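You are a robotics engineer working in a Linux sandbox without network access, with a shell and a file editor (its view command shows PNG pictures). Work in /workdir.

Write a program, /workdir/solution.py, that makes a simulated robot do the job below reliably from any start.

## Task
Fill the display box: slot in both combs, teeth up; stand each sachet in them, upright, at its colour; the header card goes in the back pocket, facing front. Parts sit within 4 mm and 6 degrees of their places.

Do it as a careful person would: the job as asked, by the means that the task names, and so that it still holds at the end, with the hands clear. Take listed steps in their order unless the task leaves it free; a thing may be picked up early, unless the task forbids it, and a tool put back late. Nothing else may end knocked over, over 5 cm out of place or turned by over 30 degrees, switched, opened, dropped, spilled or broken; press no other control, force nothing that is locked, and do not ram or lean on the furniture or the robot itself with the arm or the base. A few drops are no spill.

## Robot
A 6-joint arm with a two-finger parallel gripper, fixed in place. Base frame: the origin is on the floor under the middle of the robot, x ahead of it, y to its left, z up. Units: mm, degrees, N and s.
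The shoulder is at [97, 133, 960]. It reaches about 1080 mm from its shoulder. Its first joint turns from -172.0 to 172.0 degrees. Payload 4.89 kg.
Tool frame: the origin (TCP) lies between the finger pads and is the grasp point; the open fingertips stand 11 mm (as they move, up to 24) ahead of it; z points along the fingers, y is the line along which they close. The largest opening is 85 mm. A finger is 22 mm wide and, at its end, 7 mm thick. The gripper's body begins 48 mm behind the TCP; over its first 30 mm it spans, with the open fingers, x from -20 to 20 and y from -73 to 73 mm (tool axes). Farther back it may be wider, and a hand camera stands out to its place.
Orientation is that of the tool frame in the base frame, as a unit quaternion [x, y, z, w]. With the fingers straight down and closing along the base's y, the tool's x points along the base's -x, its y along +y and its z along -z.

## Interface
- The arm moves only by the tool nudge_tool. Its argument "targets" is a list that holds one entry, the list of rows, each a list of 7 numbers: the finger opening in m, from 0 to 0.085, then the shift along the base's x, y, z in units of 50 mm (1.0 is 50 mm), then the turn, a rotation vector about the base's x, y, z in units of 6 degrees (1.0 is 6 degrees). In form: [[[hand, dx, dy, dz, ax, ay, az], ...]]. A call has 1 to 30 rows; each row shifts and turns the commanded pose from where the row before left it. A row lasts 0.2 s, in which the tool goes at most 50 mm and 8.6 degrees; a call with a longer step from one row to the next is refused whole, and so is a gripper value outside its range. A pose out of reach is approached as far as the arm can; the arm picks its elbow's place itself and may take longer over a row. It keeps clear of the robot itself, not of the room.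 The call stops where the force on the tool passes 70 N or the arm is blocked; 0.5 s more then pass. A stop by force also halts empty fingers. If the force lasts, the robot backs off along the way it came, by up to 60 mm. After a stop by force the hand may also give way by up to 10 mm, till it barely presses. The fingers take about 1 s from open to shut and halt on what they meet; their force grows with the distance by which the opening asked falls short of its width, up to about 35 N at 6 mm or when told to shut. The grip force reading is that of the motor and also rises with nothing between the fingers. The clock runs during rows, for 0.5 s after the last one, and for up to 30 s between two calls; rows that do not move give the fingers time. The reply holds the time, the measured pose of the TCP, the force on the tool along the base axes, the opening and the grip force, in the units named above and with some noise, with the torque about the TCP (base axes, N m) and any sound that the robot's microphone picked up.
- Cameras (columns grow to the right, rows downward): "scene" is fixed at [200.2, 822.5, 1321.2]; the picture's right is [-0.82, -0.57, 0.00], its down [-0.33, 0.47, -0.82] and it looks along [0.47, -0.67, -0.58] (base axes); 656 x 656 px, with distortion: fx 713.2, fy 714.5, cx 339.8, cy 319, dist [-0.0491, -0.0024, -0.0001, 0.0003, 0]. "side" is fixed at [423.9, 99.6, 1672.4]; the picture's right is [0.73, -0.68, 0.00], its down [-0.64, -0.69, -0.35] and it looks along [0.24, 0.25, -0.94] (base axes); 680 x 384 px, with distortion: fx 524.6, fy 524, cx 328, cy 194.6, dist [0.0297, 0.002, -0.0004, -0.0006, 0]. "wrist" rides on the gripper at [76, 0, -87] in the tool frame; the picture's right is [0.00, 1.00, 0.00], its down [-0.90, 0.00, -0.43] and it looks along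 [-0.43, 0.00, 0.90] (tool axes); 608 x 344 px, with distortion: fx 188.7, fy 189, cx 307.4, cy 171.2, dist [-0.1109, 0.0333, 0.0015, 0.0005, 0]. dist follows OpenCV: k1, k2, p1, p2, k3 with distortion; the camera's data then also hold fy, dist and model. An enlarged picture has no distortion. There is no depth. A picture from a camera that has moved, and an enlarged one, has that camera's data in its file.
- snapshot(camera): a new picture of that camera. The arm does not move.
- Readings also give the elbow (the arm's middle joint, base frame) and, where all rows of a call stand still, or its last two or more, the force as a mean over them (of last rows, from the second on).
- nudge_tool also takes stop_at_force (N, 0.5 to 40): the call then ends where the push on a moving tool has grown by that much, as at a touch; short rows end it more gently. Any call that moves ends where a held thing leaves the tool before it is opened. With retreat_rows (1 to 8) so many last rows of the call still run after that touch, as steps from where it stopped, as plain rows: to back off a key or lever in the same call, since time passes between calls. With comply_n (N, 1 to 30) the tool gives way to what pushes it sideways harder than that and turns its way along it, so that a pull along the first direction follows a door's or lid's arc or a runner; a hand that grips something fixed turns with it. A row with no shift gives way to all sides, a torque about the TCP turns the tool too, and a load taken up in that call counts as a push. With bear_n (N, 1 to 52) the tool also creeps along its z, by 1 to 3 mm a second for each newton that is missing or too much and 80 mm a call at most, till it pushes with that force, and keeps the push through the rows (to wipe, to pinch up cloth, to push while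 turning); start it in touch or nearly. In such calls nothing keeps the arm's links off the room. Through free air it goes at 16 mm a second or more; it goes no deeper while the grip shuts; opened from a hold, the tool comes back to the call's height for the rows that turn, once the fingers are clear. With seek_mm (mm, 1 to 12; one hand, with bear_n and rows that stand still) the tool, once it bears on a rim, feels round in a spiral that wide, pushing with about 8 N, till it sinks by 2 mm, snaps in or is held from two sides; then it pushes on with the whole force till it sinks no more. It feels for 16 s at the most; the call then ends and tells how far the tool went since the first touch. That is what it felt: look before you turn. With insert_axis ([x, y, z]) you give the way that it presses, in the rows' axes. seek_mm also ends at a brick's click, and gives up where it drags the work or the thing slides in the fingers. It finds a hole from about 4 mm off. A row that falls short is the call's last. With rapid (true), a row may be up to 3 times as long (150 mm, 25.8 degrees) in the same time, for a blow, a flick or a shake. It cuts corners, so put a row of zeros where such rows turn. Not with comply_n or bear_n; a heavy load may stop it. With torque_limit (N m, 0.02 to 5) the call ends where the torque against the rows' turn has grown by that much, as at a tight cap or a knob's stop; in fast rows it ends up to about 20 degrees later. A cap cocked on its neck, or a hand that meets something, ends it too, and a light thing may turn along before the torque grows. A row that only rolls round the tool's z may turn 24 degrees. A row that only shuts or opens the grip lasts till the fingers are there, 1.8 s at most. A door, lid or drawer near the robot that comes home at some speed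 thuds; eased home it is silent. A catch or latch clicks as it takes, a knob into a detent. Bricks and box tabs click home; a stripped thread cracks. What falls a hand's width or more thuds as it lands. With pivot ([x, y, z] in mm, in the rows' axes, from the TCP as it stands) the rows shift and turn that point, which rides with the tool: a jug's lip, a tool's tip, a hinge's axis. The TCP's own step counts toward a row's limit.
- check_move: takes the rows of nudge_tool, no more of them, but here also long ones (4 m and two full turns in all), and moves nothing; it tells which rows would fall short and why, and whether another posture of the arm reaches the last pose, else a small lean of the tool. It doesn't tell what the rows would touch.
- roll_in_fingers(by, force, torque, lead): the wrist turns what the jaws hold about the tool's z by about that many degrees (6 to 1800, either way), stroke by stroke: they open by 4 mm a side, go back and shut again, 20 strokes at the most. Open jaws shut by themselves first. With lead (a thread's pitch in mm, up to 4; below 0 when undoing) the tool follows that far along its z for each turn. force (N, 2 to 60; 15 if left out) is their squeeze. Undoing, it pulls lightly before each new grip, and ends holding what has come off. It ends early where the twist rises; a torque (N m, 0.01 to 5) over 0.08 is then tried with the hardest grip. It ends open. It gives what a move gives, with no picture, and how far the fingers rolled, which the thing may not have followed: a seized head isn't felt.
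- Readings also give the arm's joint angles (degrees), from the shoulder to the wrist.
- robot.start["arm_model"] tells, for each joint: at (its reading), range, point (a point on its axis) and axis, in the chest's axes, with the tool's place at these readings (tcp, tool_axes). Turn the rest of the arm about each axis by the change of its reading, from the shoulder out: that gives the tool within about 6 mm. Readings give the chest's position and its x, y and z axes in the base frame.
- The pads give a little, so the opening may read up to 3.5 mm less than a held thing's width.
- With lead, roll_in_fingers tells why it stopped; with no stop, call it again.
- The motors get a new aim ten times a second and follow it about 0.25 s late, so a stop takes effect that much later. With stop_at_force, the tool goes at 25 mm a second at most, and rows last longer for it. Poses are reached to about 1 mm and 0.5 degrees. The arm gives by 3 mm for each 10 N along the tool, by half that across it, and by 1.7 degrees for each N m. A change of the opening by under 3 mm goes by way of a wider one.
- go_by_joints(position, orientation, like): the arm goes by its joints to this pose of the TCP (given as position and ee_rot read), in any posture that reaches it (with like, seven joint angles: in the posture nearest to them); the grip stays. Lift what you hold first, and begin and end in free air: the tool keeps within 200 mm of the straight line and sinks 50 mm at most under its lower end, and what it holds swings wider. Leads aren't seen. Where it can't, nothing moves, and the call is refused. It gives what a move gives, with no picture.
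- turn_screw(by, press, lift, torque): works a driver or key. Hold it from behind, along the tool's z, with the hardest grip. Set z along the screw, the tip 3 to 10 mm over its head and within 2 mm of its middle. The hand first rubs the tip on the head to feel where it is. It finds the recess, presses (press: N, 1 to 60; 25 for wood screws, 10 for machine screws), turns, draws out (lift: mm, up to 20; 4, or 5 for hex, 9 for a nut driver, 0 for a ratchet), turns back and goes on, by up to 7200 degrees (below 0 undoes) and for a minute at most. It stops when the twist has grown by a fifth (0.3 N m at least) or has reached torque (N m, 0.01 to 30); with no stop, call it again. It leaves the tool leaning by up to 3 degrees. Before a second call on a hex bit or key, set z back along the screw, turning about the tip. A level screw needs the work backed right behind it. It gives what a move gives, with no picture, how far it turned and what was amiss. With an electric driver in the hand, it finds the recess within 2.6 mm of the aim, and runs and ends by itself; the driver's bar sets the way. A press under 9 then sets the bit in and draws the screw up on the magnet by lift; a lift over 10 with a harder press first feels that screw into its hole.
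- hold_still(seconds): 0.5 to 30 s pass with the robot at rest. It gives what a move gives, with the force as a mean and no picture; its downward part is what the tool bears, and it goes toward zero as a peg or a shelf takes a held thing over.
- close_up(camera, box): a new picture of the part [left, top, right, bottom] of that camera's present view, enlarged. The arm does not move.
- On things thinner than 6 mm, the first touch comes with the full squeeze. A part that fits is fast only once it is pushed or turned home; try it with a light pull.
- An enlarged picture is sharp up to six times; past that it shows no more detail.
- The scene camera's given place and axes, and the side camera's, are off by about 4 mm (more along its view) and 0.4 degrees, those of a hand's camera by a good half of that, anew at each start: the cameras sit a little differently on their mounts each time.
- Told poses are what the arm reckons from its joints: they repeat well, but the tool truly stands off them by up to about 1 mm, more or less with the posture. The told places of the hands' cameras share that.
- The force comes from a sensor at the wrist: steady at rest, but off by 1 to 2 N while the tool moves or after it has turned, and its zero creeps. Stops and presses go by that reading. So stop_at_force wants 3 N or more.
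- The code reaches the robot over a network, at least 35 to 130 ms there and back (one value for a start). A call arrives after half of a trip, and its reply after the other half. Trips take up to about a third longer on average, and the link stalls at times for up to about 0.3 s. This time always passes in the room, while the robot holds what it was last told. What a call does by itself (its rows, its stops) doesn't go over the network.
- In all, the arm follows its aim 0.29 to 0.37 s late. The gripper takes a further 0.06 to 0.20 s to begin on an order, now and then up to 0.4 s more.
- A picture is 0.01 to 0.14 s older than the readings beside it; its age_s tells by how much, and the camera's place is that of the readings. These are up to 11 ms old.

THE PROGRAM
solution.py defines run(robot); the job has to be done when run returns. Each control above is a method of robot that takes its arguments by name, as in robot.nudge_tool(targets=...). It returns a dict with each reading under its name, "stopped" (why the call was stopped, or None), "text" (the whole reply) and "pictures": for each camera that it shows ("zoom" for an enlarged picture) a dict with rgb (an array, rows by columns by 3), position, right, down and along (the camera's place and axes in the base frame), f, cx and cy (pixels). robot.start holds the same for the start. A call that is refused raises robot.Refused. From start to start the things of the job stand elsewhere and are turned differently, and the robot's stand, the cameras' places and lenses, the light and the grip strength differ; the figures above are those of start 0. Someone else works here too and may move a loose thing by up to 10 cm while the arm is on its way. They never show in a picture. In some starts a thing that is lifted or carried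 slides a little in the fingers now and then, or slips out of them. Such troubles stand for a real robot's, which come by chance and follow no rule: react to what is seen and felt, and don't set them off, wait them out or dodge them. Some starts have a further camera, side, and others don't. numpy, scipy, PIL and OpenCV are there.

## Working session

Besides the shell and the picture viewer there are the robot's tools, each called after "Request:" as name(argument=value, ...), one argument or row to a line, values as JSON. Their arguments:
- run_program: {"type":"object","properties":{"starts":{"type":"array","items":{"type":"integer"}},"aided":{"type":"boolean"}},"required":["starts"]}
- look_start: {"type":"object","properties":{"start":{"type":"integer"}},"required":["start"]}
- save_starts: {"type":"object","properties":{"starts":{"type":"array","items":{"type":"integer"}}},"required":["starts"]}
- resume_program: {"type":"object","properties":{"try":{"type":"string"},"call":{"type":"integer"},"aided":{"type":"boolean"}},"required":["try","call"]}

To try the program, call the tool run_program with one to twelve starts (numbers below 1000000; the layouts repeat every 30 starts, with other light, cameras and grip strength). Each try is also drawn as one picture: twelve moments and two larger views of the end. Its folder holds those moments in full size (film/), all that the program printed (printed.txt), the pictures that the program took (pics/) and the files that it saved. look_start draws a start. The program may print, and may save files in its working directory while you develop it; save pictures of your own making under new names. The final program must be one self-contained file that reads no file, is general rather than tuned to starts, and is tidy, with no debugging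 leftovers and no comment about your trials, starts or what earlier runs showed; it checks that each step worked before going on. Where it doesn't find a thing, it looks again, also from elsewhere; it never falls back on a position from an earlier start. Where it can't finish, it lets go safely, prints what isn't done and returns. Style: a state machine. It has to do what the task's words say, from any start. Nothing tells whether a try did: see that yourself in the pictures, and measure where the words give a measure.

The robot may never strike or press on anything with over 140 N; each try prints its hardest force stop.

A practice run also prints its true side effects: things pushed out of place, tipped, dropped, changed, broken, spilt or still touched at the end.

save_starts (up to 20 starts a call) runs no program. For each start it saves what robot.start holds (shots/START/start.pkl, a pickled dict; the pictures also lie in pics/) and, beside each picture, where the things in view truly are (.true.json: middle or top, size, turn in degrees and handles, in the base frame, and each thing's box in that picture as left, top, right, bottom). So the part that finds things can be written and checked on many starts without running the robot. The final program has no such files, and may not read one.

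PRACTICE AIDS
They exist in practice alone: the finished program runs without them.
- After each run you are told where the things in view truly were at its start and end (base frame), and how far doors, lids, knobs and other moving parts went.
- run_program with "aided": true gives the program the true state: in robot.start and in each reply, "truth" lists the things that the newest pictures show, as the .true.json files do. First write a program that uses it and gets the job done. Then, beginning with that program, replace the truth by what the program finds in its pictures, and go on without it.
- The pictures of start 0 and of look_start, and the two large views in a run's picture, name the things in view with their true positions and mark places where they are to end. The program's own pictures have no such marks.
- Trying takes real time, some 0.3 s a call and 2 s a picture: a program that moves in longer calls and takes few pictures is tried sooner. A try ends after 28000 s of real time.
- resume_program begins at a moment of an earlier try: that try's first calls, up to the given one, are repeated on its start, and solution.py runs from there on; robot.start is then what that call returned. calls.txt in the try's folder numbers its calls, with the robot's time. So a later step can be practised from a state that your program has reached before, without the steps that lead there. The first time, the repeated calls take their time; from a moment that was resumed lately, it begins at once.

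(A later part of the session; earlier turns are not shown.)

```bash
cd /workdir/dev; cat p7_plan.py p8_rescue.py p5_fallen.py
```

```text
# ---------------------------------------------------------------- how each part is handled

@dataclass(frozen=True)
class Kind:
    """How to handle a kind of part. Heights are those of its foot over the foot of the box."""
    width: float                # between the shut fingers
    opening: float              # of the fingers as they come down round it
    release: float              # and as they leave it
    holds: tuple                # where along it the fingers may take it
    depth: float                # of the grasp point under its top
    max_pitch: float            # of the hand, within the part's plane
    side_step: float            # of the camera, to see its face
    lifted: float               # clear of its rack and its neighbours
    high: float                 # clear of all that is in the box before it
    hover: float                # just over the mouth of its slot
    mouth: float
    seat: float
    search: tuple               # the step aside after it has caught on the mouth
    rack: Shape
    tilt: float = 0.0           # within its plane, if it goes in by one corner
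    sway: float = 0.0           # of that corner, to either side of its place
    max_lean: float = 0.0       # out of its plane, which its rack and its slot leave room for
    feel: float = 0.0           # how far the fingers feel on past the grasp, for what it lies on
    doubt: float = 1.0          # about where its foot is, when it is stood back


KINDS = {
    COMB: Kind(width=4.0, opening=22.0, release=10.0, holds=tuple(PITCH * np.arange(-3, 4)), depth=-1.0,
               max_pitch=55, side_step=0.0, lifted=68.0, high=80.0, hover=60.0, mouth=RIM, seat=FLOOR,
               search=(0.0, 1.2), rack=rack_shape((156, 44, 12)), tilt=4.0, sway=2.0),
    SACHET: Kind(width=5.0, opening=22.0, release=8.5, holds=(-15.0, 0.0, 15.0), depth=2.0,
                 max_pitch=35, side_step=45.0, lifted=104.0, high=118.0, hover=62.0, mouth=FLOOR + COMB_SIZE[2],
                 seat=FLOOR + SPINE, search=(2.0, 0.0), rack=rack_shape((86, 31, 24))),
    CARD: Kind(width=3.0, opening=50.0, release=9.0, holds=(-55.0, -28.0, 0.0, 28.0, 55.0), depth=10.0,
               max_pitch=50, side_step=60.0, lifted=62.0, high=130.0, hover=90.0, mouth=RIM, seat=FLOOR,
               search=(0.0, 0.9), rack=rack_shape((126, 26, 22)), tilt=7.0, sway=3.5, max_lean=7.0),
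}
POCKET_PLAY, AIR_LEAN, THROUGH, CORNER_DEPTH = 1.6, 12.0, 10.0, 7.0


@dataclass(eq=False)
class Place:
    """Where a part belongs, in the box's frame."""
    name: str
    shape: Shape
    local: np.ndarray
    colour: str = None

    def suits(self, part):
        return part.shape is self.shape and part.colour == self.colour

    def occupant(self, box):
        """A part that stands exactly in this place."""
        return Body(self.name, self.shape, self.local, self.colour, holder=box)


def places_in(box):
    places = [Place(f"{name} comb", COMB, pose(0, y, FLOOR)) for name, y in zip(("back", "front"), GUIDES_Y)]
    for slot in range(SLOTS):
        colour = box.colour[slot * len(box.colour) // SLOTS]
        local = pose((slot - (SLOTS - 1) / 2) * PITCH, MIDDLE_Y, KINDS[SACHET].seat, rz=90)
        places.append(Place(f"{colour} sachet in slot {slot + 1}", SACHET, local, colour))
    return places + [Place("header card", CARD, pose(0, POCKET_Y, FLOOR))]


def upright(part):
    """The part's pose once the fingers have righted it in its slot."""
    foot = transform(part.pose, (0, 0, 12)) - 12 * Z
    return pose(*foot, rz=heading(part.pose))


def near_side(part):
    """The sign of the part's y that points to the robot."""
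    return np.sign(part.pose[:3, 1] @ (SHOULDER - part.pose[:3, 3]))


def near_end(target):
    """The sign of the pose's x that points to the robot."""
    return np.sign(target[:3, 0] @ (SHOULDER - target[:3, 3]))


def holding(foot, height, grip, max_lean):
    """The tool pose that holds a part with its foot at a height over the pose foot, or None."""
    raised = shifted(foot, height * Z)
    return leaned(raised @ grip, raised[:3, 3], max_lean, raised[:3, 0])


def lean_of(matrix):
    """How far a part leans out of the upright plane."""
    return abs(np.degrees(np.arcsin(matrix[2, 1])))


def picking(foot, grip, kind):
    """The tool poses over the part, at the grasp and with the part lifted, or None."""
    grasp = holding(foot, 0, grip, kind.max_lean)
    if grasp is None:
        return None
    over = shifted(grasp, (kind.depth + FINGERTIP + 16) * Z)
    tools = [leaned(over, over[:3, 3], 6), grasp, holding(foot, kind.lifted - RACK_FLOOR, grip, 2 * kind.max_lean)]
    return None if any(tool is None for tool in tools) else tools


def placing(target, grip, shape):
    """The tool poses with the part high over its place, hovering, through the mouth, and at its deepest.

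    A comb or the card fits its slot closely from end to end. So it goes in by one corner, short of the
    slot's end, and slides to that end before the other corner comes down: three more poses after hovering.
    """
    def held(height, max_lean, motion=np.eye(4)):
        return holding(target, height - kind.seat, motion @ grip, max_lean)

    kind, end = KINDS[shape], near_end(target)
    way, sway = [held(kind.hover, 0)], pose(end * kind.sway)
    if kind.tilt:
        corner = end * shape.size[0] / 2
        tilt = pose(corner, ry=end * kind.tilt) @ pose(-corner)
        way = [held(kind.hover, AIR_LEAN, inverse(sway) @ tilt)]
        way += [held(kind.mouth - CORNER_DEPTH, AIR_LEAN, motion) for motion in (inverse(sway) @ tilt, sway @ tilt, sway)]
    tools = [held(kind.high, AIR_LEAN), *way, held(kind.mouth - THROUGH, kind.max_lean, sway)]
    if any(tool is None for tool in tools):
        return None
    slope = np.tan(np.radians(lean_of(tools[-1] @ inverse(grip))))
    depth = min(kind.mouth - kind.seat, POCKET_PLAY / max(slope, 1e-3))
    return tools + [shifted(tools[-1], (THROUGH - depth) * Z)]


def choose_grip(part, target, bodies):
    """The tool's pose in the part's frame, and the turn of the target, that suit both ends best."""
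    kind, foot = KINDS[part.shape], upright(part)
    pitches = np.arange(-kind.max_pitch, kind.max_pitch + 1, 5)
    turns = (0,) if part.shape is CARD else (0, 180)
    options = []
    for hold, pitch, side in itertools.product(kind.holds, pitches, (0, 180)):
        grip = pose(hold, 0, part.shape.size[2] - kind.depth) @ pointing(side, pitch)
        pick = picking(foot, grip, kind)
        for turn in turns if pick else ():
            place = placing(target @ pose(rz=turn), grip, part.shape)
            if place:
                leans = sum(lean_of(tool @ inverse(grip)) for tool in (pick[1], place[-1]))
                strain = max(posture(tool)[0] for tool in pick + place) - (MAX_STRETCH - 15)
                rolls = [posture(tool)[2] for tool in (pick[1], place[-1])]
                swing = abs(rolls[0] - rolls[1]) + abs(rolls[0]) / 4
                cost = max(-pitch, 1.5 * pitch) / 10 + abs(hold) / 25 + 2 * leans + max(strain, 0) / 8 + swing / 60
                options.append((cost, grip, turn, pick + place))
    others = [body for body in bodies if body is not part]
    for _, grip, turn, tools in sorted(options, key=lambda option: option[0]):
        if clearance(tools, WRIST_SKIN, others) > 3.0:
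            return grip, turn
    return None
# ---------------------------------------------------------------- taking up a sachet that has fallen
# One that stands or leans is pinched by its faces and stood upright in an empty slot of a rack.
# One that lies flat is first spanned by its long edges and stood there on its end.
# One that leaves the fingers no room is dragged to where the table is bare.

BACK_OFF, MAX_TILT, TIP_GAP, LYING, MAX_SLOPE = 45.0, 58.0, 3.0, 45.0, 0.12
DRAG_LENGTHS, DRAG_RADIUS, DRAG_ROOM = (40.0, 60.0, 80.0, 100.0, 120.0), 220.0, 45.0
PINCHED = [replace(KINDS[SACHET], opening=opening) for opening in (22.0, 15.0, 10.0)]
SPANNED = replace(KINDS[SACHET], width=SACHET_SIZE[2], opening=85.0, release=85.0, feel=10.0, doubt=3.5)
SHUT = replace(KINDS[SACHET], opening=0.0)
UPRIGHT = [pose(rz=turn) for turn in (0, 180)]
ON_END = [turn @ pose(z=SACHET_SIZE[0] / 2, ry=end) @ inverse(TO_MIDDLE) for turn in UPRIGHT for end in (-90, 90)]


def pinches():
    """Grips on the faces, near the upper edge, that have the pads on the sachet and the palm off it; and their costs."""
    half_x, _, top = SACHET.size / (2, 2, 1)
    spots = [(x, top) for x in np.linspace(-45, 45, 7)] + [*itertools.product((-half_x, half_x), (45, 57, 69))]
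    pads, palm = grid((-10, 0, 10), 0, (16, 22)), grid((-10, 0, 10), 0, (-18, -30))
    for (x, z), pitch, side, shallow in itertools.product(spots, np.arange(-45, 46, 15), (0, 180), (0, 1)):
        grip = pose(x, 0, z) @ pointing(side, pitch) @ pose(z=2 - 12 * shallow)
        on = [np.all(np.abs(transform(inverse(TO_MIDDLE) @ grip, points)) <= SACHET.size / 2, axis=1).mean()
              for points in (pads, palm)]
        if on[0] > 0.8 and on[1] == 0:
            yield grip, abs(pitch) / 30 + abs(x) / 40 + 2 * shallow


def spans():
    """Grips across the long edges, the hand slanting and the corners of its fingertips just short of them; and their costs."""
    for x, roll, face, side, slant in itertools.product(np.linspace(-40, 40, 5), (-20, -10, 0, 10, 20), (-90, 90),
                                                        (0, 180), (-45, -35, 35, 45)):
        square = TO_MIDDLE @ pose(x, rx=roll + face) @ pose(rz=side)
        depth = SACHET_SIZE[2] / 2 * np.sin(np.radians(abs(roll))) - TIP_GAP
        yield square @ pose(z=depth, ry=slant) @ pose(11 * np.sign(slant), 0, -11), 8 + abs(roll) / 5 + abs(x) / 40


@cache
def hand_points(kind):
    return np.r_[WRIST_SKIN, hand_shape(kind.opening).skin(7.0), hand_shape(kind.width - 2).skin(7.0)]


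def way_to(grasp):
    """The tool poses on the way to a fallen sachet."""
    back = grasp @ pose(z=-BACK_OFF)
    return shifted(back, BACK_OFF * Z), back, grasp @ pose(z=-BACK_OFF / 2), grasp


def choose_rescue(sachet, slots, bodies, table):
    """The best kind of hold, grip, slot and stance in it for a fallen sachet, or None."""
    def room(tools, kind):
        grasp, hand = tools[-1], hand_points(kind)
        reached = [*tools, shifted(grasp, 2 * BACK_OFF * Z)]
        if tilt_of(grasp) > MAX_TILT or any(leaned(tool, tool[:3, 3], 0) is None for tool in reached):
            return 0.0
        return min(clearance(tools, hand, others), transform(grasp, hand)[:, 2].min() - table)

    def takings(matrix, kind, grips):
        for grip, cost in grips:
            gap = room(way_to(matrix @ grip), kind)
            if gap > 0:
                yield cost + tilt_of(matrix @ grip) / 15 + 40 / kind.opening - min(gap, 5.0), kind, grip

    others, by_faces = [body for body in bodies if body is not sachet], list(pinches())
    options = [option for kind in PINCHED for option in takings(sachet.pose, kind, by_faces)]
    if lean_of(sachet.pose) > LYING:
        level = [(grip, cost) for grip, cost in spans() if abs((sachet.pose @ grip)[2, 1]) < MAX_SLOPE]
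        options += takings(sachet.pose, SPANNED, level)
    for _, kind, grip in sorted(options, key=lambda option: option[0]):
        stands = [(room([slot @ stance @ grip], kind), slot, stance)
                  for slot, stance in itertools.product(slots, ON_END if kind is SPANNED else UPRIGHT)]
        for gap, slot, stance in sorted(stands, key=lambda stand: -stand[0]):
            if gap > 2.0 and (kind is not SPANNED or any(takings(slot @ stance, PINCHED[1], by_faces))):
                return kind, grip, slot, stance
    return None


def bare_table(cells, view, sachet, others):
    """Which cells of a square are hidden by the sachet, or lie on evenly coloured patches that reach up to the others."""
    square, block = (round(len(cells) ** 0.5),) * 2, np.ones((3, 3))
    shades = np.log(view.sample(cv2.GaussianBlur(view.rgb, (0, 0), 1.2), view.project(cells).reshape(*square, 2)) + 20)
    even = cv2.morphologyEx(shades, cv2.MORPH_GRADIENT, block).max(axis=2).ravel() < 0.2
    gaps = np.min([body.distances(cells) for body in others], axis=0)
    free, covered = view.shows(cells, others) & (gaps > 5), view.shows(cells, []) & ~view.shows(cells, [sachet])
    patches = cv2.connectedComponents(np.uint8(even & free).reshape(square), connectivity=4)[1].ravel()
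    bare = covered | (np.isin(patches, patches[gaps < 20]) & (patches > 0))
    return (gaps > 5) & (cv2.dilate(np.uint8(bare).reshape(square), block).ravel() > 0)


def choose_drag(sachet, view, bodies, table):
    """The pose in which the shut fingers press on a lying sachet, and the shift that gives it most room; or None."""
    others, middle = [body for body in bodies if body is not sachet], (sachet.pose @ TO_MIDDLE)[:3, 3]
    steps, skin = np.arange(-DRAG_RADIUS, DRAG_RADIUS, CELL), transform(sachet.pose, SACHET.skin(8.0))
    cells = grid(steps, steps, table) + middle * (1, 1, 0)
    bare = bare_table(cells, view, sachet, others)
    flat = Body(sachet.name, SACHET, pose(*middle[:2], table, rz=heading(sachet.pose)) @ pose(rx=90) @ inverse(TO_MIDDLE))
    options = []
    for length, angle in itertools.product(DRAG_LENGTHS, range(0, 360, 15)):
        shift = length * pose(rz=angle)[:3, 0]
        touching = [sum(np.sum(body.distances(skin + share * shift) == 0) for body in others)
                    for share in np.linspace(0, 1, 8)]
        nearness = ramp(flat.distances(cells - shift), DRAG_ROOM, 0.0)
        if max(touching) <= touching[0] + 3 and bare[nearness == 1].mean() > 0.75:
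            options.append((length / 2500 - np.average(bare, weights=nearness), shift))
    presses = [leaned(pose(*middle) @ pointing(heading(sachet.pose) + turn) @ pose(z=-FINGERTIP), middle, 20)
               for turn in (90, 270, 0, 180)]
    for (_, shift), press in itertools.product(sorted(options, key=lambda option: option[0]), presses):
        tools = [] if press is None else [shifted(press, share * shift) for share in np.linspace(0, 1, 8)]
        if tools and leaned(tools[-1], middle, 0) is not None and clearance(tools, hand_points(SHUT), others) > 2.0:
            return press, shift
    return None
# ---------------------------------------------------------------- finding a sachet that has fallen
# The views vote, cell by cell of the space, for colour that no known thing explains. A plate
# of the label's size is fitted to the votes, and then the whole sachet to its edges.

CELL, FALL_HEIGHT = 5.0, 160.0
TO_MIDDLE, TO_LABEL = pose(z=SACHET_SIZE[2] / 2), pose(z=(SACHET_SIZE[2] + LABEL_FOOT) / 2)
ON_LABEL = grid(np.linspace(-37, 37, 6), 0, np.linspace(-22, 22, 4))
OFF_LABEL = np.r_[grid((-50, 50), 0, np.linspace(-22, 22, 4)), grid(np.linspace(-37, 37, 5), 0, (-35, 35))]


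def explained(view, colour, bodies):
    """One where the view shows that colour on a known thing."""
    mask = np.zeros(view.rgb.shape[:2], np.float32)
    for body in bodies:
        if body.shape is BOX:
            xs = (body.colour.index(colour) - 1) * STRIPE + np.arange(-34, 35, 2)
            points = np.r_[grid(xs, np.arange(*INNER_Y, 2), FLOOR), grid(xs, -BOX_HALF_Y, np.arange(0, RIM, 2))]
        elif colour == ("green" if body.shape is CARD else body.colour):
            points = body.shape.skin(3.0)
        else:
            continue
        points = transform(body.pose, points)
        columns, rows = view.project(points[view.shows(points, bodies, body)]).astype(int).T
        mask[rows, columns] = 1.0
    return cv2.dilate(mask, np.ones((7, 7)))


def votes_for(colour, points, views, bodies):
    """From 1 where all views show unexplained colour to -1 where none shows the colour; hidden points count as 0."""
    votes = np.zeros(len(points))
    for view in views:
        shade = cv2.morphologyEx(view.colours[colour], cv2.MORPH_CLOSE, np.ones((11, 11)))
        evidence = shade * (2 - 0.85 * explained(view, colour, bodies)) - 1
        seen = view.shows(points, bodies)
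        columns, rows = np.round(view.project(points[seen])).astype(int).T
        votes[seen] += evidence[rows, columns] / len(views)
    return votes


def label_poses(votes, cells, count):
    """Poses of the label that the votes favour: unlike ones among random trials, each bettered by trials round it."""
    def ranked(middles, turns):
        on, off = (map_coordinates(votes, np.moveaxis(middles[:, None] + offsets - cells[0], -1, 0) / CELL, order=1, cval=-1.0)
                   for offsets in (np.einsum("nij,pj->npi", turns.as_matrix(), points) for points in (ON_LABEL, OFF_LABEL)))
        ranks = np.argsort(0.6 * off.mean(axis=1) - on.mean(axis=1))
        return middles[ranks], turns[ranks]

    random = np.random.default_rng(0)
    likely = np.maximum(gaussian_filter(np.maximum(votes, 0) ** 2, 1.5), 1e-6).ravel() ** 2
    middles, turns = ranked(cells[random.choice(len(cells), 60000, p=likely / likely.sum())],
                            Rotation.from_quat(random.normal(size=(60000, 4))))
    for _ in range(count):
        tried = middles[:1], turns[:1]
        for spread in (7.0, 5.0, 4.0, 3.0, 2.0, 1.0):
            parents = np.arange(1500) % min(len(tried[0]), 15)
            scatter = random.normal(0, spread, (2, len(parents), 3))
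            tried = ranked(tried[0][parents] + scatter[0] / 2, Rotation.from_rotvec(scatter[1], degrees=True) * tried[1][parents])
        yield pose(*tried[0][0], *tried[1][0].as_rotvec(degrees=True))
        unlike = (np.linalg.norm(middles - middles[0], axis=1) > 25) | (np.abs(turns.apply(Y) @ turns[0].apply(Y)) < 0.9)
        middles, turns = middles[unlike], turns[unlike]


def find_fallen(colour, guess, views, centre, radius, bodies):
    """The likeliest pose of a sachet, at the guess or within radius of the centre on the table, and how well it fits."""
    steps, heights = np.arange(-radius, radius, CELL), np.arange(0, FALL_HEIGHT, CELL)
    cells = grid(steps, steps, heights) + centre
    votes = votes_for(colour, cells, views, bodies).reshape(len(steps), len(steps), len(heights))
    searches, fitted = [(6, 5, 6, 0, 5, 0), (0, 6, 3, 8, 0, 5), (3, 2, 3, 3, 3, 2)], {}
    for label in itertools.chain([guess @ TO_LABEL], label_poses(votes, cells, 6)):
        for turn in (0, 180):
            sachet = Body(f"{colour} sachet", LOOSE_SACHET, label @ pose(ry=turn) @ inverse(TO_LABEL), colour)
            agreement = fit_edges(sachet, views, bodies, searches, (8, 8, 8, 8, 8, 8))
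            agreement *= ramp(colour_match(sachet, views, bodies), 0.0, 0.7) * min(1.0, 1.1 + 0.3 * sachet.pose[2, 2])
            known = any(max(misplacement(sachet, body.pose)) < 8 for body in bodies)
            fitted[sachet] = 0.0 if known else agreement + 0.1 * (max(misplacement(sachet, guess)) < 8)
        if max(fitted.values()) > SURE_FIT + 0.05:
            break
    sachet = max(fitted, key=fitted.get)
    return sachet.pose, fitted[sachet]
```

```bash
cd /workdir/dev; cat p3_fit.py p4_find.py
```

```text
# ---------------------------------------------------------------- measuring in pictures

def lens_matrix(picture):
    return np.array([[picture["f"], 0, picture["cx"]], [0, picture["fy"], picture["cy"]], [0, 0, 1]], float)


class View:
    """An undistorted picture. mount is the camera's six-number offset from its told pose."""

    def __init__(self, picture, mount=None, hand=None):
        self.rgb = np.asarray(picture["rgb"], np.float32)
        self.f, self.centre = picture["f"], np.array([picture["cx"], picture["cy"]])
        if "dist" in picture:
            self.rgb = cv2.undistort(self.rgb, lens_matrix(picture), np.array(picture["dist"], float), None,
                                     lens_matrix(dict(picture, fy=self.f)))
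        axes = np.array([picture["right"], picture["down"], picture["along"]], float).T
        self.told = pose(*picture["position"])
        self.told[:3, :3] = Rotation.from_matrix(axes).as_matrix()
        self.mount = np.zeros(6) if mount is None else mount
        self.hand = hand

    @property
    def pose(self):
        return self.told @ pose(*self.mount)

    def project(self, points, camera=None):
        local = transform(inverse(self.pose if camera is None else camera), points)
        return self.centre + self.f * local[..., :2] / np.maximum(local[..., 2:], 1.0)

    def shows(self, points, bodies, own=None, border=3):
        """Which points of the body own lie in the picture, hidden neither by a body nor by the hand."""
        pixels = self.project(points)
        seen = np.all((pixels >= border) & (pixels < np.array(self.rgb.shape[1::-1]) - border), axis=1)
        for body in [*bodies, *([self.hand] if self.hand else [])]:
            back = inverse(body.pose)
            starts = transform(back, points[seen])[:, None]
            rays = transform(back, self.pose[:3, 3]) - starts
            rays[rays == 0] = 1e-9
            margin = (0.0 if body is own else body.shape.play) - 0.1
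            low = (body.shape.blocks[:, 0] - margin - starts) / rays
            high = (body.shape.blocks[:, 1] + margin - starts) / rays
            enter, leave = np.minimum(low, high).max(axis=2), np.maximum(low, high).min(axis=2)
            seen[seen] = ~np.any((np.maximum(enter, 0.002) < leave) & (enter < 0.9), axis=1)
        return seen

    def sample(self, image, pixels):
        pixels = np.asarray(pixels, np.float32)
        return cv2.remap(image, pixels[..., 0], pixels[..., 1], cv2.INTER_LINEAR, borderMode=cv2.BORDER_REPLICATE)

    @cached_property
    def colours(self):
        return colour_maps(self.rgb)

    @cached_property
    def uncovered(self):
        """One where the picture shows the room, zero on the hand and on the border."""
        height, width = self.rgb.shape[:2]
        pixels = grid(np.linspace(0, width - 1, 80), np.linspace(0, height - 1, 60), 0)
        rays = np.c_[(pixels[:, :2] - self.centre) / self.f, np.ones(len(pixels))]
        seen = self.shows(transform(self.pose, 300 * rays), []).reshape(80, 60).T
        return cv2.resize(seen.astype(np.float32), (width, height), interpolation=cv2.INTER_NEAREST)


class Trace:
    """The visible edge points of a body in one view, and the contrast across each."""

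    STEP = 0.5

    def __init__(self, view, body, others):
        self.view = view
        points = transform(body.pose, body.shape.points)
        tangents, lighter = body.shape.tangents @ body.pose[:3, :3].T, body.shape.lighter @ body.pose[:3, :3].T
        pixels = view.project(points)
        along = view.project(points + tangents) - pixels
        length = np.linalg.norm(along, axis=1)
        scale = view.f / np.linalg.norm(points - view.pose[:3, 3], axis=1)
        self.seen = view.shows(points, {body, *others}, body) & (length > 0.15 * scale)
        self.points, self.pixels = points[self.seen], pixels[self.seen]
        self.along = along[self.seen] / length[self.seen, None]
        self.across = self.along[:, ::-1] * (1, -1)
        towards = view.project(self.points + 0.1 * lighter[self.seen]) - self.pixels
        self.polarity = np.sign(np.round(np.sum(towards * self.across, axis=1), 3))

    def scan(self, reach):
        """Measure the contrast up to reach pixels to either side of each point."""
        self.half = int(np.ceil(reach / self.STEP)) + 2
        offsets = np.arange(-self.half - 6, self.half + 7) * self.STEP
        line = self.pixels[:, None] + offsets[:, None] * self.across[:, None]
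        profile = np.mean([self.view.sample(self.view.rgb, line + k * self.along[:, None])
                           for k in (-2, -1, 0, 1, 2)], axis=0)
        slope = gaussian_filter1d(profile, 0.7 / self.STEP, axis=1, order=1)[:, 6:-6] / self.STEP
        level = gaussian_filter1d(profile.mean(axis=2), 2 / self.STEP, axis=1)[:, 6:-6]
        self.slope = np.linalg.norm(slope, axis=2)
        contrast = self.slope / (level + 25)
        wrong_way = self.polarity[:, None] * slope.sum(axis=2) < 0
        self.strength = np.where(wrong_way, 0.3, 1.0) * contrast ** 2 / (contrast ** 2 + 0.07 ** 2)
        self.peaks = np.zeros(self.slope.shape, bool)
        self.peaks[:, 1:-1] = (self.slope[:, 1:-1] >= self.slope[:, :-2]) & (self.slope[:, 1:-1] > self.slope[:, 2:])

    def nearest_edges(self, reach):
        """The offset in pixels and the strength of the best edge near each point."""
        self.scan(reach)
        offsets = np.arange(-self.half, self.half + 1) * self.STEP
        merit = self.peaks * self.strength * np.exp(-0.5 * (offsets / (0.7 * reach)) ** 2)
        rows, best = np.arange(len(merit)), np.clip(merit.argmax(axis=1), 1, 2 * self.half - 1)
        before, peak, after = (self.slope[rows, best + k] for k in (-1, 0, 1))
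        fraction = np.clip(0.5 * (before - after) / np.minimum(before - 2 * peak + after, -1e-6), -0.5, 0.5)
        return offsets[best] + fraction * self.STEP, (self.peaks * self.strength)[rows, best]

    def sensitivity(self, frame):
        """Pixels across each edge for a unit of each of the six motions of a frame."""
        arms = self.points - frame[:3, 3]
        motions = [*frame[:3, :3].T, *(np.radians(np.cross(axis, arms)) for axis in frame[:3, :3].T)]
        return np.stack([np.sum((self.view.project(self.points + 0.1 * motion) - self.pixels) * self.across, axis=1)
                         for motion in motions], axis=1) / 0.1


def traces_of(body, views, others):
    traces = [Trace(view, body, others) for view in views]
    return [trace for trace in traces if len(trace.points) >= 4]


def search_edges(body, views, others, spans, frame):
    """Try the motions of the frame within spans on a grid; move the body by the best one."""
    traces = traces_of(body, views, others)
    if not traces:
        return
    spans = np.array(spans, float)
    gains = np.concatenate([trace.sensitivity(frame) for trace in traces])
    sweep = spans * np.sqrt(np.mean(gains ** 2, axis=0))
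    step = 0.6
    while np.prod(2 * np.ceil(sweep / step) + 1) * len(gains) > 1.5e7:
        step *= 1.15
    axes = [np.linspace(-span, span, 2 * int(np.ceil(pixels / step)) + 1) for span, pixels in zip(spans, sweep)]
    motions = np.stack(np.meshgrid(*axes, indexing="ij"), axis=-1).reshape(-1, 6).astype(np.float32)
    for trace in traces:
        trace.scan(min(150.0, (np.abs(gains) @ spans).max()) + 2)
    ridges = np.concatenate([trace.peaks * trace.strength for trace in traces])
    ridges = maximum_filter1d(ridges, 1 + 2 * int(step / Trace.STEP), axis=1)
    ridges = gaussian_filter1d(ridges, max(0.6, 0.5 * step) / Trace.STEP, axis=1).astype(np.float32)
    half = traces[0].half
    score = np.zeros(len(motions), np.float32)
    for ridge, gain in zip(ridges, (gains / Trace.STEP).astype(np.float32)):
        score += ridge.take((motions @ gain + (half + 0.5)).astype(np.int32), mode="clip")
    score *= 1 - 0.02 * np.sum((motions / np.maximum(spans, 1e-6)) ** 2, axis=1)
    body.pose = frame @ pose(*motions[score.argmax()]) @ inverse(frame) @ body.pose


def fit_edges(body, views, others, searches, spread):
    """Move the body onto its edges; return the share of them that agree, along the axis where it is least.

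    searches lists the spans of coarse searches, and spread how far each of the six motions
    is expected to go. Both are in the body's axes, about the middle of its top.
    """
    offset = pose(z=body.shape.size[2])
    start = body.pose @ offset
    for spans in searches:
        search_edges(body, views, others, spans, body.pose @ offset)
    stiffness = 1 / np.maximum(spread, 1e-3) ** 2
    for reach in (2.5, 2.0, 1.5, 1.5):
        traces = traces_of(body, views, others)
        if not traces:
            return 0.0
        frame = body.pose @ offset
        gains = np.concatenate([trace.sensitivity(frame) for trace in traces])
        offsets, strengths = np.concatenate([trace.nearest_edges(reach) for trace in traces], axis=1)
        gone, motion = twist(inverse(start) @ frame), np.zeros(6)
        for _ in range(5):
            weights = strengths / (1 + ((offsets - gains @ motion) / (0.35 * reach)) ** 2)
            weighted = gains.T * weights
            motion = np.linalg.solve(weighted @ gains + np.diag(stiffness), weighted @ offsets - stiffness * gone)
        body.pose = frame @ pose(*motion) @ inverse(offset)
    agree = (np.abs(offsets - gains @ motion) < 1.0) & (strengths > 0.35)
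    votes = gains[:, :3] ** 2 / np.sum(gains[:, :3] ** 2, axis=1, keepdims=True)
    return float(np.min((agree @ votes + 4 * agree.mean()) / (votes.sum(axis=0) + 4)))


def calibrate(box, views, least):
    """Find the hand camera's offset, and the box's pose, from views of the box, at least so many of which must fit."""
    mount = views[0].mount
    matches = []
    for view in views:
        seen = Body(box.name, BOX, box.pose, box.colour)
        if fit_edges(seen, [view], [], [(16, 16, 0, 0, 0, 2.5), (2, 2, 7, 0, 0, 0)], (9, 9, 5, 0.6, 0.6, 3)) < 0.6:
            continue
        trace = Trace(view, seen, [])
        offsets, strengths = trace.nearest_edges(1.5)
        matches.append((view, transform(inverse(seen.pose), trace.points), trace.across,
                        trace.pixels + offsets[:, None] * trace.across, np.sqrt(strengths)))
    if len(matches) < least:
        return False
    start = box.pose
    spread = np.r_[2.5, 2.5, 2.5, 0.25, 0.25, 0.25, 20, 20, 10, 5, np.tile([0.3, 0.3, 0.3, 0.05, 0.05, 0.05], len(matches))]

    def box_pose(values):
        return start @ pose(*values[6:9], 0, 0, values[9])

    def misfits(values):
        parts = [values / spread]
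        for (view, points, across, pixels, weights), play in zip(matches, values[10:].reshape(-1, 6)):
            camera = view.told @ pose(*values[:6]) @ pose(*play)
            off = np.sum((view.project(transform(box_pose(values), points), camera) - pixels) * across, axis=1)
            parts.append(weights * np.sign(off) * np.sqrt(2 * np.hypot(1, off / 0.5) - 2) * 0.5)
        return np.concatenate(parts)

    values = least_squares(misfits, np.zeros(len(spread)), x_scale=spread, diff_step=1e-4).x
    if np.abs(values / spread).max() > 5:
        return False
    mount[:] = values[:6]
    box.pose = box_pose(values)
    return True


# ---------------------------------------------------------------- finding by colour
# A pattern lists (colour, weight, points): where a thing shows that colour, and, with a
# weight below zero, where round it the colour has to end.

FAIR_FIT, SURE_FIT = 0.6, 0.8


def ramp(values, zero, one):
    return np.clip((values - zero) / (one - zero), 0, 1)


def colour_maps(rgb):
    """How well each pixel fits each of the colours that the things have."""
    hue, saturation, value = cv2.split(cv2.cvtColor(cv2.GaussianBlur(rgb, (0, 0), 0.8) / 255, cv2.COLOR_RGB2HSV))
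    hue = wrapped(hue - 60) + 60
    maps = {
        "green": ramp(hue, 59, 80) * ramp(hue, 190, 170) * ramp(saturation, 0.12, 0.25),
        "yellow": ramp(hue, 22, 30) * ramp(hue, 76, 64) * ramp(saturation + hue / 70, 1.22, 1.36),
        "red": ramp(hue, -30, -15) * ramp(hue, 21, 11) * ramp(saturation, 0.42, 0.58),
        "white": ramp(saturation, 0.28, 0.15) * ramp(value, 0.4, 0.7),
    }
    maps["print"] = np.maximum.reduce([maps[colour] for colour in COLOURS])
    return maps


def box_pattern(stripes):
    ys = MIDDLE_Y + np.linspace(-1, 1, 5) * (STRIPE_HALF_Y - 7)
    xs = np.linspace(-1, 1, 3) * (STRIPE / 2 - 6)
    pattern = [(colour, 1 / 3, grid(k * STRIPE + xs, ys, FLOOR)) for k, colour in enumerate(stripes, -1)]
    ring = np.r_[grid(np.array([-1, 1]) * (1.5 * STRIPE + 7), ys, FLOOR),
                 grid(np.linspace(-80, 80, 6), MIDDLE_Y + np.array([-1, 1]) * (STRIPE_HALF_Y + 8), FLOOR)]
    return pattern + [("print", -0.7, ring)]


def comb_pattern():
    teeth, top = (np.arange(SLOTS + 1) - SLOTS / 2) * PITCH, COMB_SIZE[2]
    beyond = grid(np.array([-1, 1]) * (teeth[-1] + PITCH), 0, top)
    return [("white", 1.0, grid(teeth, 0, top)), ("white", -0.8, grid(teeth, (-11, 11), top)),
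            ("white", -0.2, grid(teeth[1:] - PITCH / 2, 0, top)), ("white", -0.2, beyond)]


def sheet_pattern(colour, half_length, top, depths):
    """An upright sheet whose colour reaches its upper edge, and is bare of print at two depths under it."""
    xs = np.linspace(-1, 1, 7) * (half_length - depths[0])
    upper, lower = top - np.array(depths)
    beyond = grid(np.array([-1, 1]) * (half_length + 6), 0, (upper, lower))
    return [(colour, 0.65, grid(xs, 0, upper)), (colour, 0.35, grid(xs, 0, lower)),
            (colour, -0.6, grid(xs, 0, top + 9)), (colour, -0.4, beyond)]


def pattern_of(body):
    if body.shape is BOX:
        return box_pattern(body.colour)
    if body.shape is COMB:
        return comb_pattern()
    if body.shape is CARD:
        return sheet_pattern("green", CARD_SIZE[0] / 2, CARD_SIZE[2], (12, 48))
    return sheet_pattern(body.colour, LABEL_HALF, SACHET_SIZE[2], (6, 36))


def colour_at(views, colour, points):
    """The mean over the views of a colour at an array of points; zero where no view shows one."""
    total, count = np.zeros((2, *points.shape[:-1]), np.float32)
    for view in views:
        pixels = view.project(points)
        valid = view.sample(view.uncovered, pixels)
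        total += valid * view.sample(view.colours[colour], pixels)
        count += valid
    return total / np.maximum(count, 1.0)


def candidates(pattern, views, centre, radius, yaws, cell=2.0, count=1):
    """The best (score, pose) of a pattern that stands level with the centre, within radius of it."""
    half = int(radius / cell)
    margin = int(max(np.linalg.norm(points[:, :2], axis=1).max() for _, _, points in pattern) / cell) + 2
    steps = np.arange(-half - margin, half + margin + 1) * cell
    plane = (grid(steps, steps, 0) + centre).reshape(len(steps), len(steps), 3)
    layers = {(colour, z): None for colour, _, points in pattern for z in points[:, 2]}
    layers = {(colour, z): colour_at(views, colour, plane + z * Z) for colour, z in layers}
    size = 2 * half + 1
    best, best_yaw = np.full((2, size, size), -1.0, np.float32)
    for yaw in yaws:
        score = np.zeros((size, size), np.float32)
        for colour, weight, points in pattern:
            cells = np.round(transform(pose(rz=yaw), points)[:, :2] / cell).astype(int) + margin
            score += weight / len(points) * sum(layers[colour, z][i:i + size, j:j + size]
                                                for (i, j), z in zip(cells, points[:, 2]))
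        best_yaw[score > best] = yaw
        best = np.maximum(best, score)
    peaks = np.argwhere((best == cv2.dilate(best, np.ones((9, 9)))) & (best > 0.1))
    peaks = sorted(peaks, key=lambda peak: -best[tuple(peak)])[:count]
    return [(float(best[i, j]), pose(*plane[i + margin, j + margin], 0, 0, best_yaw[i, j])) for i, j in peaks]


def colour_match(body, views, others):
    """The share of the body's visible coloured points that show their colour."""
    matches = []
    for view, (colour, weight, points) in itertools.product(views, pattern_of(body)):
        points = transform(body.pose, points)
        points = points[view.shows(points, [other for other in others if other is not body])]
        if weight > 0 and len(points):
            matches.extend(view.sample(view.colours[colour], view.project(points)[None])[0])
    return float(np.mean(matches)) if matches else 0.0


def measure(body, views, others, slack=4.0):
    """Refit a body that stands within slack of where it is believed; return how well it fits, zero if it is not there."""
    believed = body.pose
    turn = np.degrees(slack / (body.shape.size[0] / 2))
    search = (slack, slack, 0, 0, 0, turn)
    if body.shape is BOX:
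        agreement = fit_edges(body, views, others, [search], np.array([slack, slack, 1, 0, 0, turn]) / 8)
        there = agreement > 0.62
    elif body.shape is COMB:
        agreement = fit_edges(body, views, others, [search], (slack, slack, 1.0, 0.7, 0.2, turn))
        there = agreement > 0.5
    else:
        searches = [(slack, slack + 4, 0, 5, 0, turn), (1.5, 1.5, 1.5, 3, 0, 0.8)]
        agreement = fit_edges(body, views, others, searches, (slack, slack + 4, 1.0, 3.0, 0.2, turn))
        there = agreement > 0.4 and colour_match(body, views, others) > 0.2
    if not there:
        body.pose = believed
    return agreement * there


def locate(part, views, others):
    """Measure a part from where it is believed and, unless that is a sure fit, from spots round there."""
    believed, fits = part.pose, []
    for shift in ((0, 0), *itertools.product((-6, 6), (-8, 0, 8))):
        part.pose = believed @ pose(*shift)
        fits.append((measure(part, views, others, 5.0), part.pose))
        if fits[-1][0] > SURE_FIT:
            break
    agreement, best = max(fits, key=lambda fit: fit[0])
    part.pose = best if agreement else believed
    return agreement


def stripe_orders():
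    return [COLOURS[k:] + COLOURS[:k] for k in range(len(COLOURS))]


def box_candidates(views, centre, radius, heights, cell, count=1):
    """Boxes whose floor stripes would explain the views, the likeliest first."""
    found = [(score, Body("display box", BOX, matrix, stripes))
             for stripes, height in itertools.product(stripe_orders(), heights)
             for score, matrix in candidates(box_pattern(stripes), views, np.r_[centre[:2], height], radius,
                                             np.arange(0, 360, 1.25 * cell), cell, count)]
    return [box for score, box in sorted(found, key=lambda entry: -entry[0]) if score > 0.45]


def face_box(box, views):
    """The box fitted to its edges, either way round, or None if neither way fits."""
    about_stripes = pose(0, MIDDLE_Y, 0, rz=180) @ pose(0, -MIDDLE_Y, 0)
    options = [box, Body(box.name, BOX, box.pose @ about_stripes, box.colour[::-1])]
    searches = [(8, 8, 0, 0, 0, 4), (3, 3, 14, 0, 0, 0), (3, 3, 2, 0, 0, 1)]
    agreements = [np.mean([fit_edges(option, [view], [], searches, (8, 8, 10, 0, 0, 4)) for view in views])
                  for option in options]
    return options[np.argmax(agreements)] if max(agreements) > 0.5 else None


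def face_card(card, views, others):
    """Turn the card's frame so that its print faces -y; return whether a face was seen well enough."""
    lettering = grid(np.linspace(-55, 55, 56), 0, np.linspace(0.45, 0.9, 25) * CARD_SIZE[2])
    points, vote = transform(card.pose, lettering), 0.0
    for view in views:
        eye = transform(inverse(card.pose), view.pose[:3, 3]) - lettering.mean(axis=0)
        seen = view.shows(points, [other for other in others if other is not card])
        if abs(eye[1]) > 0.25 * norm(eye) and seen.mean() > 0.7:
            shade = np.log(view.sample(view.rgb, view.project(points).reshape(56, 25, 2)).mean(axis=2) + 10)
            detail = (shade - cv2.GaussianBlur(shade, (0, 0), 3)).ravel()[seen].std()
            vote += -eye[1] / norm(eye) * np.clip(np.log(detail / 0.09), -1, 1)
    if vote < 0:
        card.pose = card.pose @ pose(rz=180)
    return abs(vote) > 0.1


def overlaps(part, others):
    length, _, height = part.shape.size
    points = transform(part.pose, grid(np.linspace(-0.4, 0.4, 15) * length, 0, (RACK_TOP, height - 10)))
    return any(body.distance(points) < 6 for body in others)


def find_standing(shape, colour, wanted, views, centre, radius, others):
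    """Up to so many parts of one sort that stand in racks and are not among the others, the surest first."""
    name = {COMB: "comb", CARD: "header card"}.get(shape, f"{colour} sachet")
    pattern, fitted = pattern_of(Body(name, shape, None, colour)), {}
    for score, matrix in candidates(pattern, views, centre, radius, np.arange(0, 180, 3), count=wanted + 6):
        part = Body(name, shape, matrix, colour)
        if score > 0.3 and not overlaps(part, others):
            agreement = measure(part, views, [*others, *fitted], 14.0 if shape is CARD else 8.0)
            if agreement > 0.5 and (shape is not CARD or face_card(part, views, others)):
                fitted[part] = agreement + colour_match(part, views, others)
    found = []
    for part in sorted(fitted, key=fitted.get, reverse=True):
        if not overlaps(part, [*others, *found]):
            found.append(part)
    return found[:wanted]
```

```bash
cd /workdir/dev; cat t54.py; cat devlib.py | head -60; cat build.py; cat monitor.py
```

```text
from devlib import *
for s in sys.argv[1:]:
    st=pickle.load(open(f'/workdir/shots/{s}/start.pkl','rb'))
    fixed=[View(p) for n,p in st['pictures'].items() if n!='wrist']
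    print(s,list(st['pictures']),[b.pose[:3,3].round() for b in box_candidates(fixed,SHOULDER+400*X,750,[720.],8.0,2)[:3]],st['position'])
import pickle, glob, sys, time, os
D=os.path.dirname(os.path.abspath(__file__))
for f in sorted(glob.glob(D+'/p[0-9]_*.py')): exec(compile(open(f).read(), f, 'exec'))
np.set_printoptions(precision=2, suppress=True, linewidth=170)
def tile(ims, n):
    h=max(i.shape[0] for i in ims)+4; w=max(i.shape[1] for i in ims)+4
    o=np.zeros(((len(ims)+n-1)//n*h,n*w,3),np.uint8)
    for k,i in enumerate(ims): o[k//n*h:k//n*h+i.shape[0],k%n*w:k%n*w+i.shape[1]]=i
    return o
def save(ims, n, name='a'): cv2.imwrite('/workdir/pics/%s.jpg'%name, tile(ims,n), [cv2.IMWRITE_JPEG_QUALITY,90])
def tool_of(s):
    T=pose(*s['p']); T[:3,:3]=Rotation.from_quat(s['q']).as_matrix(); return T
def view_of(s, mount):
    if s.get('cam','wrist')!='wrist': return View(s['pic'])
    return View(s['pic'], mount, Body('hand', hand_shape(s.get('w',85)), tool_of(s)))
def draw(view, bodies, others=(), sc=1.5, text='', gamma=0.7):
    im=(255*(view.rgb[...,::-1]/255)**gamma).astype(np.uint8); im=cv2.resize(im,None,fx=sc,fy=sc,interpolation=cv2.INTER_CUBIC)
    for t in [t for b in bodies for t in traces_of(b,[view],[*bodies,*others])]:
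        o,s=t.nearest_edges(1.5)
        for p,oo,ss in zip(t.pixels,o,s):
            cv2.circle(im,tuple(np.round(((p+0.5)*sc-0.5)*8).astype(int)),8,(255,255,0) if abs(oo)<1 and ss>0.35 else (255,0,255),-1,cv2.LINE_AA,3)
    cv2.putText(im,text,(5,18),0,0.55,(0,255,255),1,cv2.LINE_AA)
    return im
def bodies_of(truth):
    out=[]
    for t in truth:
        n=t['name']
        if 'yaw' not in t: continue
        sh={'display box':BOX,'card comb':COMB,'header card':CARD}.get(n); yaw=t['yaw']; col=None
        if n.endswith(' sachet'): sh=SACHET; col={'mint':'green','chamomile':'yellow','hibiscus':'red'}[n.split()[0]]
        if sh is None: continue
        z=720 if n.endswith(('rack','box')) else t['centre'][2]-sh.size[2]/2
        out.append(Body(n,sh,pose(*t['centre'][:2],z,0,0,yaw),col))
    return out
def load(run):
    S=pickle.load(open('/workdir/runs/%s/shots.pkl'%run,'rb'))['shots']
    for s in S:
        if 'jpg' in s['pic']: s['pic']['rgb']=cv2.imdecode(s['pic']['jpg'],1)
    return S
def believed(s):
    out=[]
    for n,c,p,h in s['bodies']:
        sh={'display box':BOX,'comb':COMB,'header card':CARD}.get(n,SACHET); b=Body(n,sh,p.copy(),c); b.h=h; out.append(b)
    return out
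NAMES={"comb": "card comb", "green sachet": "mint sachet", "yellow sachet": "chamomile sachet", "red sachet": "hibiscus sachet"}
def true_of(b,truth):
    c=transform(b.pose,b.shape.size*(0,0,.5)); T=[t for t in truth if t['name']==NAMES.get(b.name,b.name) and 'yaw' in t]
    if not T: return np.full(3,np.nan),np.nan,np.nan
    t=min(T,key=lambda t:norm(t['centre']-c))
    return (c-t['centre'])@pose(rz=heading(b.pose))[:3,:3], wrapped(heading(b.pose)-t['yaw'],180), t['tilt']
LAST=[0]; _fe=fit_edges
def fit_edges(*a): LAST[0]=_fe(*a); return LAST[0]
def runs(n): return sorted((r[14:] for r in glob.glob('/workdir/runs/%s_start*'%n)),key=lambda r:int(r.split('start')[1]))
import glob,sys,re,os
os.chdir(os.path.dirname(os.path.abspath(__file__)))
src=''.join(open(f).read().rstrip('\n')+'\n\n\n' for f in sorted(glob.glob('p[0-9]_*.py'))).rstrip('\n')+'\n'
if 'final' not in sys.argv:
    states=re.findall(r'    def (\w+)\(self\):',src[src.index('    # -- states'):])
    states=[s for s in states if re.search(r'self\.%s\b(?!\()'%s,src)]
    src+=open('monitor.py').read().replace('STATES',' '.join(states))
    for extra in sys.argv[1:]: src+=open(extra).read()
open('../solution.py','w').write(src); compile(src,'solution.py','exec'); print(len(src.split('\n')),'lines')


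# ================================================================ development monitor
import pickle as _pk, time as _time, traceback as _tb
_LOG = open("log.txt", "w"); _SHOTS = []; _TRUTH = [None]; _STATE = ["start"]
np.set_printoptions(precision=1, suppress=True, linewidth=200)
def _log(*a): print(*a, file=_LOG, flush=True)
_print = print
def print(*a, **k):
    if "file" in k: _print(*a, **k)
    else: _log("PRINT", *a)
_NAMES = {"comb": "card comb", "green sachet": "mint sachet", "yellow sachet": "chamomile sachet", "red sachet": "hibiscus sachet"}
def _true(body):
    c = transform(body.pose, body.shape.size * (0, 0, .5))
    T = [t for t in (_TRUTH[0] or []) if t["name"] == _NAMES.get(body.name.split(" in ")[0].replace("back ", "").replace("front ", ""), body.name) and "yaw" in t]
    if not T: return ""
    t = min(T, key=lambda t: norm(t["centre"] - c))
    return "err %s yaw %.1f tilt %s/%.1f" % ((c - t["centre"]) @ pose(rz=heading(body.pose))[:3, :3], wrapped(heading(body.pose) - t["yaw"], 180 if body.shape in (COMB, SACHET) else 360), t["tilt"], lean_of(body.pose))
class _Robot:
    def __init__(s, r): s.r = r; s.start = r.start; s.Refused = r.Refused; s.n = 0; s.last = r.start; _TRUTH[0] = r.start.get("truth"); s.seen = {}
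    def __getattr__(s, name):
        def call(**k):
            out = getattr(s.r, name)(**k); s.n += 1
            if out.get("truth"): _TRUTH[0] = out["truth"]
            if name == "nudge_tool":
                s.last = out; rows = np.array(k["targets"][0])
                extra = [l for l in out["text"].split("\n") if l.split(":")[0] not in ("time_s", "position", "ee_rot", "contact_force", "torque", "gripper_width", "finger_force", "joint angles", "elbow", "chest position", "chest axes", "joints allow a turn about the tool's z of", "mean force")]
                _log("    #%d t%.0f n%d d%s -> %s F%s T%s w%.1f q7 %.0f %s" % (s.n, out["time_s"], len(rows), rows[:, 1:4].sum(0) * 50, out["position"], out["contact_force"], out["torque"], out["gripper_width"], out["joint angles"][-1], " | ".join(e[:110] for e in extra)))
            if out.get("pictures"):
                for cam, pic in out["pictures"].items():
                    pic = dict(pic); pic["jpg"] = cv2.imencode(".jpg", pic.pop("rgb"), [cv2.IMWRITE_JPEG_QUALITY, 96, cv2.IMWRITE_JPEG_SAMPLING_FACTOR, cv2.IMWRITE_JPEG_SAMPLING_FACTOR_444])[1]
                    _SHOTS.append(dict(tag=_STATE[0], cam=k.get("camera"), pic=pic, p=s.last["position"], q=s.last["ee_rot"], w=s.last["gripper_width"], t=s.last["time_s"], truth=out.get("truth"), call=s.n, mount=_JOB[0].arm.mount.copy(),
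                                       bodies=[(b.name.split(" in ")[0].replace("back ", "").replace("front ", ""), b.colour, b.pose.copy(), "arm" if b.holder is _JOB[0].arm else "box" if b.holder else None) for b in _JOB[0].bodies]))
                    _log("    #%d shot %d f %.0f" % (s.n, len(_SHOTS) - 1, pic["f"]))
            return out
        return call
_JOB = [None]
_fit = fit_edges
def fit_edges(body, views, others, searches, spread):
    p0 = body.pose.copy(); a = _fit(body, views, others, searches, spread)
    _log("  fit %s v%d agree %.2f colour %.2f moved %s %s" % (body.name.split(" in ")[0].replace("back ", "").replace("front ", ""), len(views), a, colour_match(body, views, others), twist(inverse(p0) @ body.pose), _true(body)))
    return a
_choose = choose_grip
def choose_grip(*a):
    r = _choose(*a); _log("  grip", r and (r[0][:3, 3], Rotation.from_matrix((r[0] @ DOWN)[:3, :3]).as_euler("ZYX", degrees=True), r[1])); return r
_ff = find_fallen
def find_fallen(colour, guess, views, centre, radius, bodies):
    t = _time.process_time(); r = _ff(colour, guess, views, centre, radius, bodies); b = Body(colour + " sachet", SACHET, r[0], colour)
    if b: _log("PRINT found %.2f" % r[1], transform(b.pose, (0, 0, 40)), "yaw %.0f tilt %.0f lean %.0f z %s" % (heading(b.pose) % 180, np.degrees(np.arccos(b.pose[2, 2])), lean_of(b.pose), np.round([b.corners()[:, 2].min(), b.corners()[:, 2].max()])), _true(b), "cpu %.0f" % (_time.process_time() - t))
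    else: _log("PRINT found nothing")
    _SHOTS[-1]["seek"] = (colour, centre, b.pose)
    return r
_cp = choose_rescue
def choose_rescue(*a):
    t = _time.process_time(); r = _cp(*a); _log("PRINT rescue", r and "open %.0f at %s tilt %.0f/%.0f slot %s" % (r[0].opening, r[1][:3, 3], tilt_of(a[0].pose @ r[1]), tilt_of(r[2] @ r[3] @ r[1]), r[2][:2, 3]), "cpu %.0f" % (_time.process_time() - t)); return r
_cd = choose_drag
def choose_drag(*a):
    r = _cd(*a); _log("PRINT drag", r and (r[0][:3, 3], r[1])); return r
def _wrap(name):
    f = getattr(Job, name)
    def g(self):
        _STATE[0] = name + (" " + self.part.name if self.part else "")
        _log("STATE", _STATE[0], "|", self.place and self.place.name, "cpu %.0f" % _time.process_time())
        r = f(self)
        if name == "calibrate_camera": _log("  mount", np.round(self.arm.mount, 2).tolist())
        return r
    g.__name__ = name; setattr(Job, name, g)
for _n in "STATES".split(): _wrap(_n)
_move = Arm.move
def _mv(self, *targets, **k):
    r = _move(self, *targets, **k)
    if targets and not r: _log("      miss", twist(inverse(targets[-1]) @ self.pose)[:3], np.round(twist(inverse(targets[-1]) @ self.pose)[3:], 2).tolist())
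    return r
Arm.move = _mv
def _judge(job):
    if not _TRUTH[0] or not job.box: return
    T = {}
    for cam in ("scene", "wrist"):
        for t in job.robot.snapshot(camera=cam)["truth"]: T[t["name"], tuple(np.round(t["centre"]))] = t
    b = [t for t in T.values() if t["name"] == "display box"][0]
    B = pose(*b["centre"][:2], 720, rz=b["yaw"]); worst = [0, 0]; bad = []
    for p in job.places:
        name = _NAMES.get(p.name.split(" in ")[0].replace("back ", "").replace("front ", ""), p.name)
        c = transform(B @ p.local, p.shape.size * (0, 0, .5)); ts = [t for t in T.values() if t["name"] == name]
        if not ts: bad.append(p.name + " unseen"); continue
        t = min(ts, key=lambda t: norm(t["centre"] - c)); e = (t["centre"] - c) @ (B @ p.local)[:3, :3]
        yaw = wrapped(t.get("yaw", 0) - heading(B @ p.local), 360 if p.shape is CARD else 180)
        _log("  final", p.name, e, "tilt", t["tilt"], "yaw %.1f" % yaw)
        worst = np.maximum(worst, [norm(e), np.hypot(t["tilt"], yaw)])
        if norm(e) > 4 or np.hypot(t["tilt"], yaw) > 6: bad.append("%s %s %s/%.0f" % (p.name, e, t["tilt"], yaw))
    _log("TRUE", "BAD" if bad else "ok", worst, bad)
def run(robot):
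    _JOB[0] = Job(_Robot(robot))
    try: _JOB[0].run(); _judge(_JOB[0])
    except Exception: _log(_tb.format_exc()); _print(_tb.format_exc()[-600:])
    finally: _pk.dump(dict(shots=_SHOTS), open("shots.pkl", "wb"))
```

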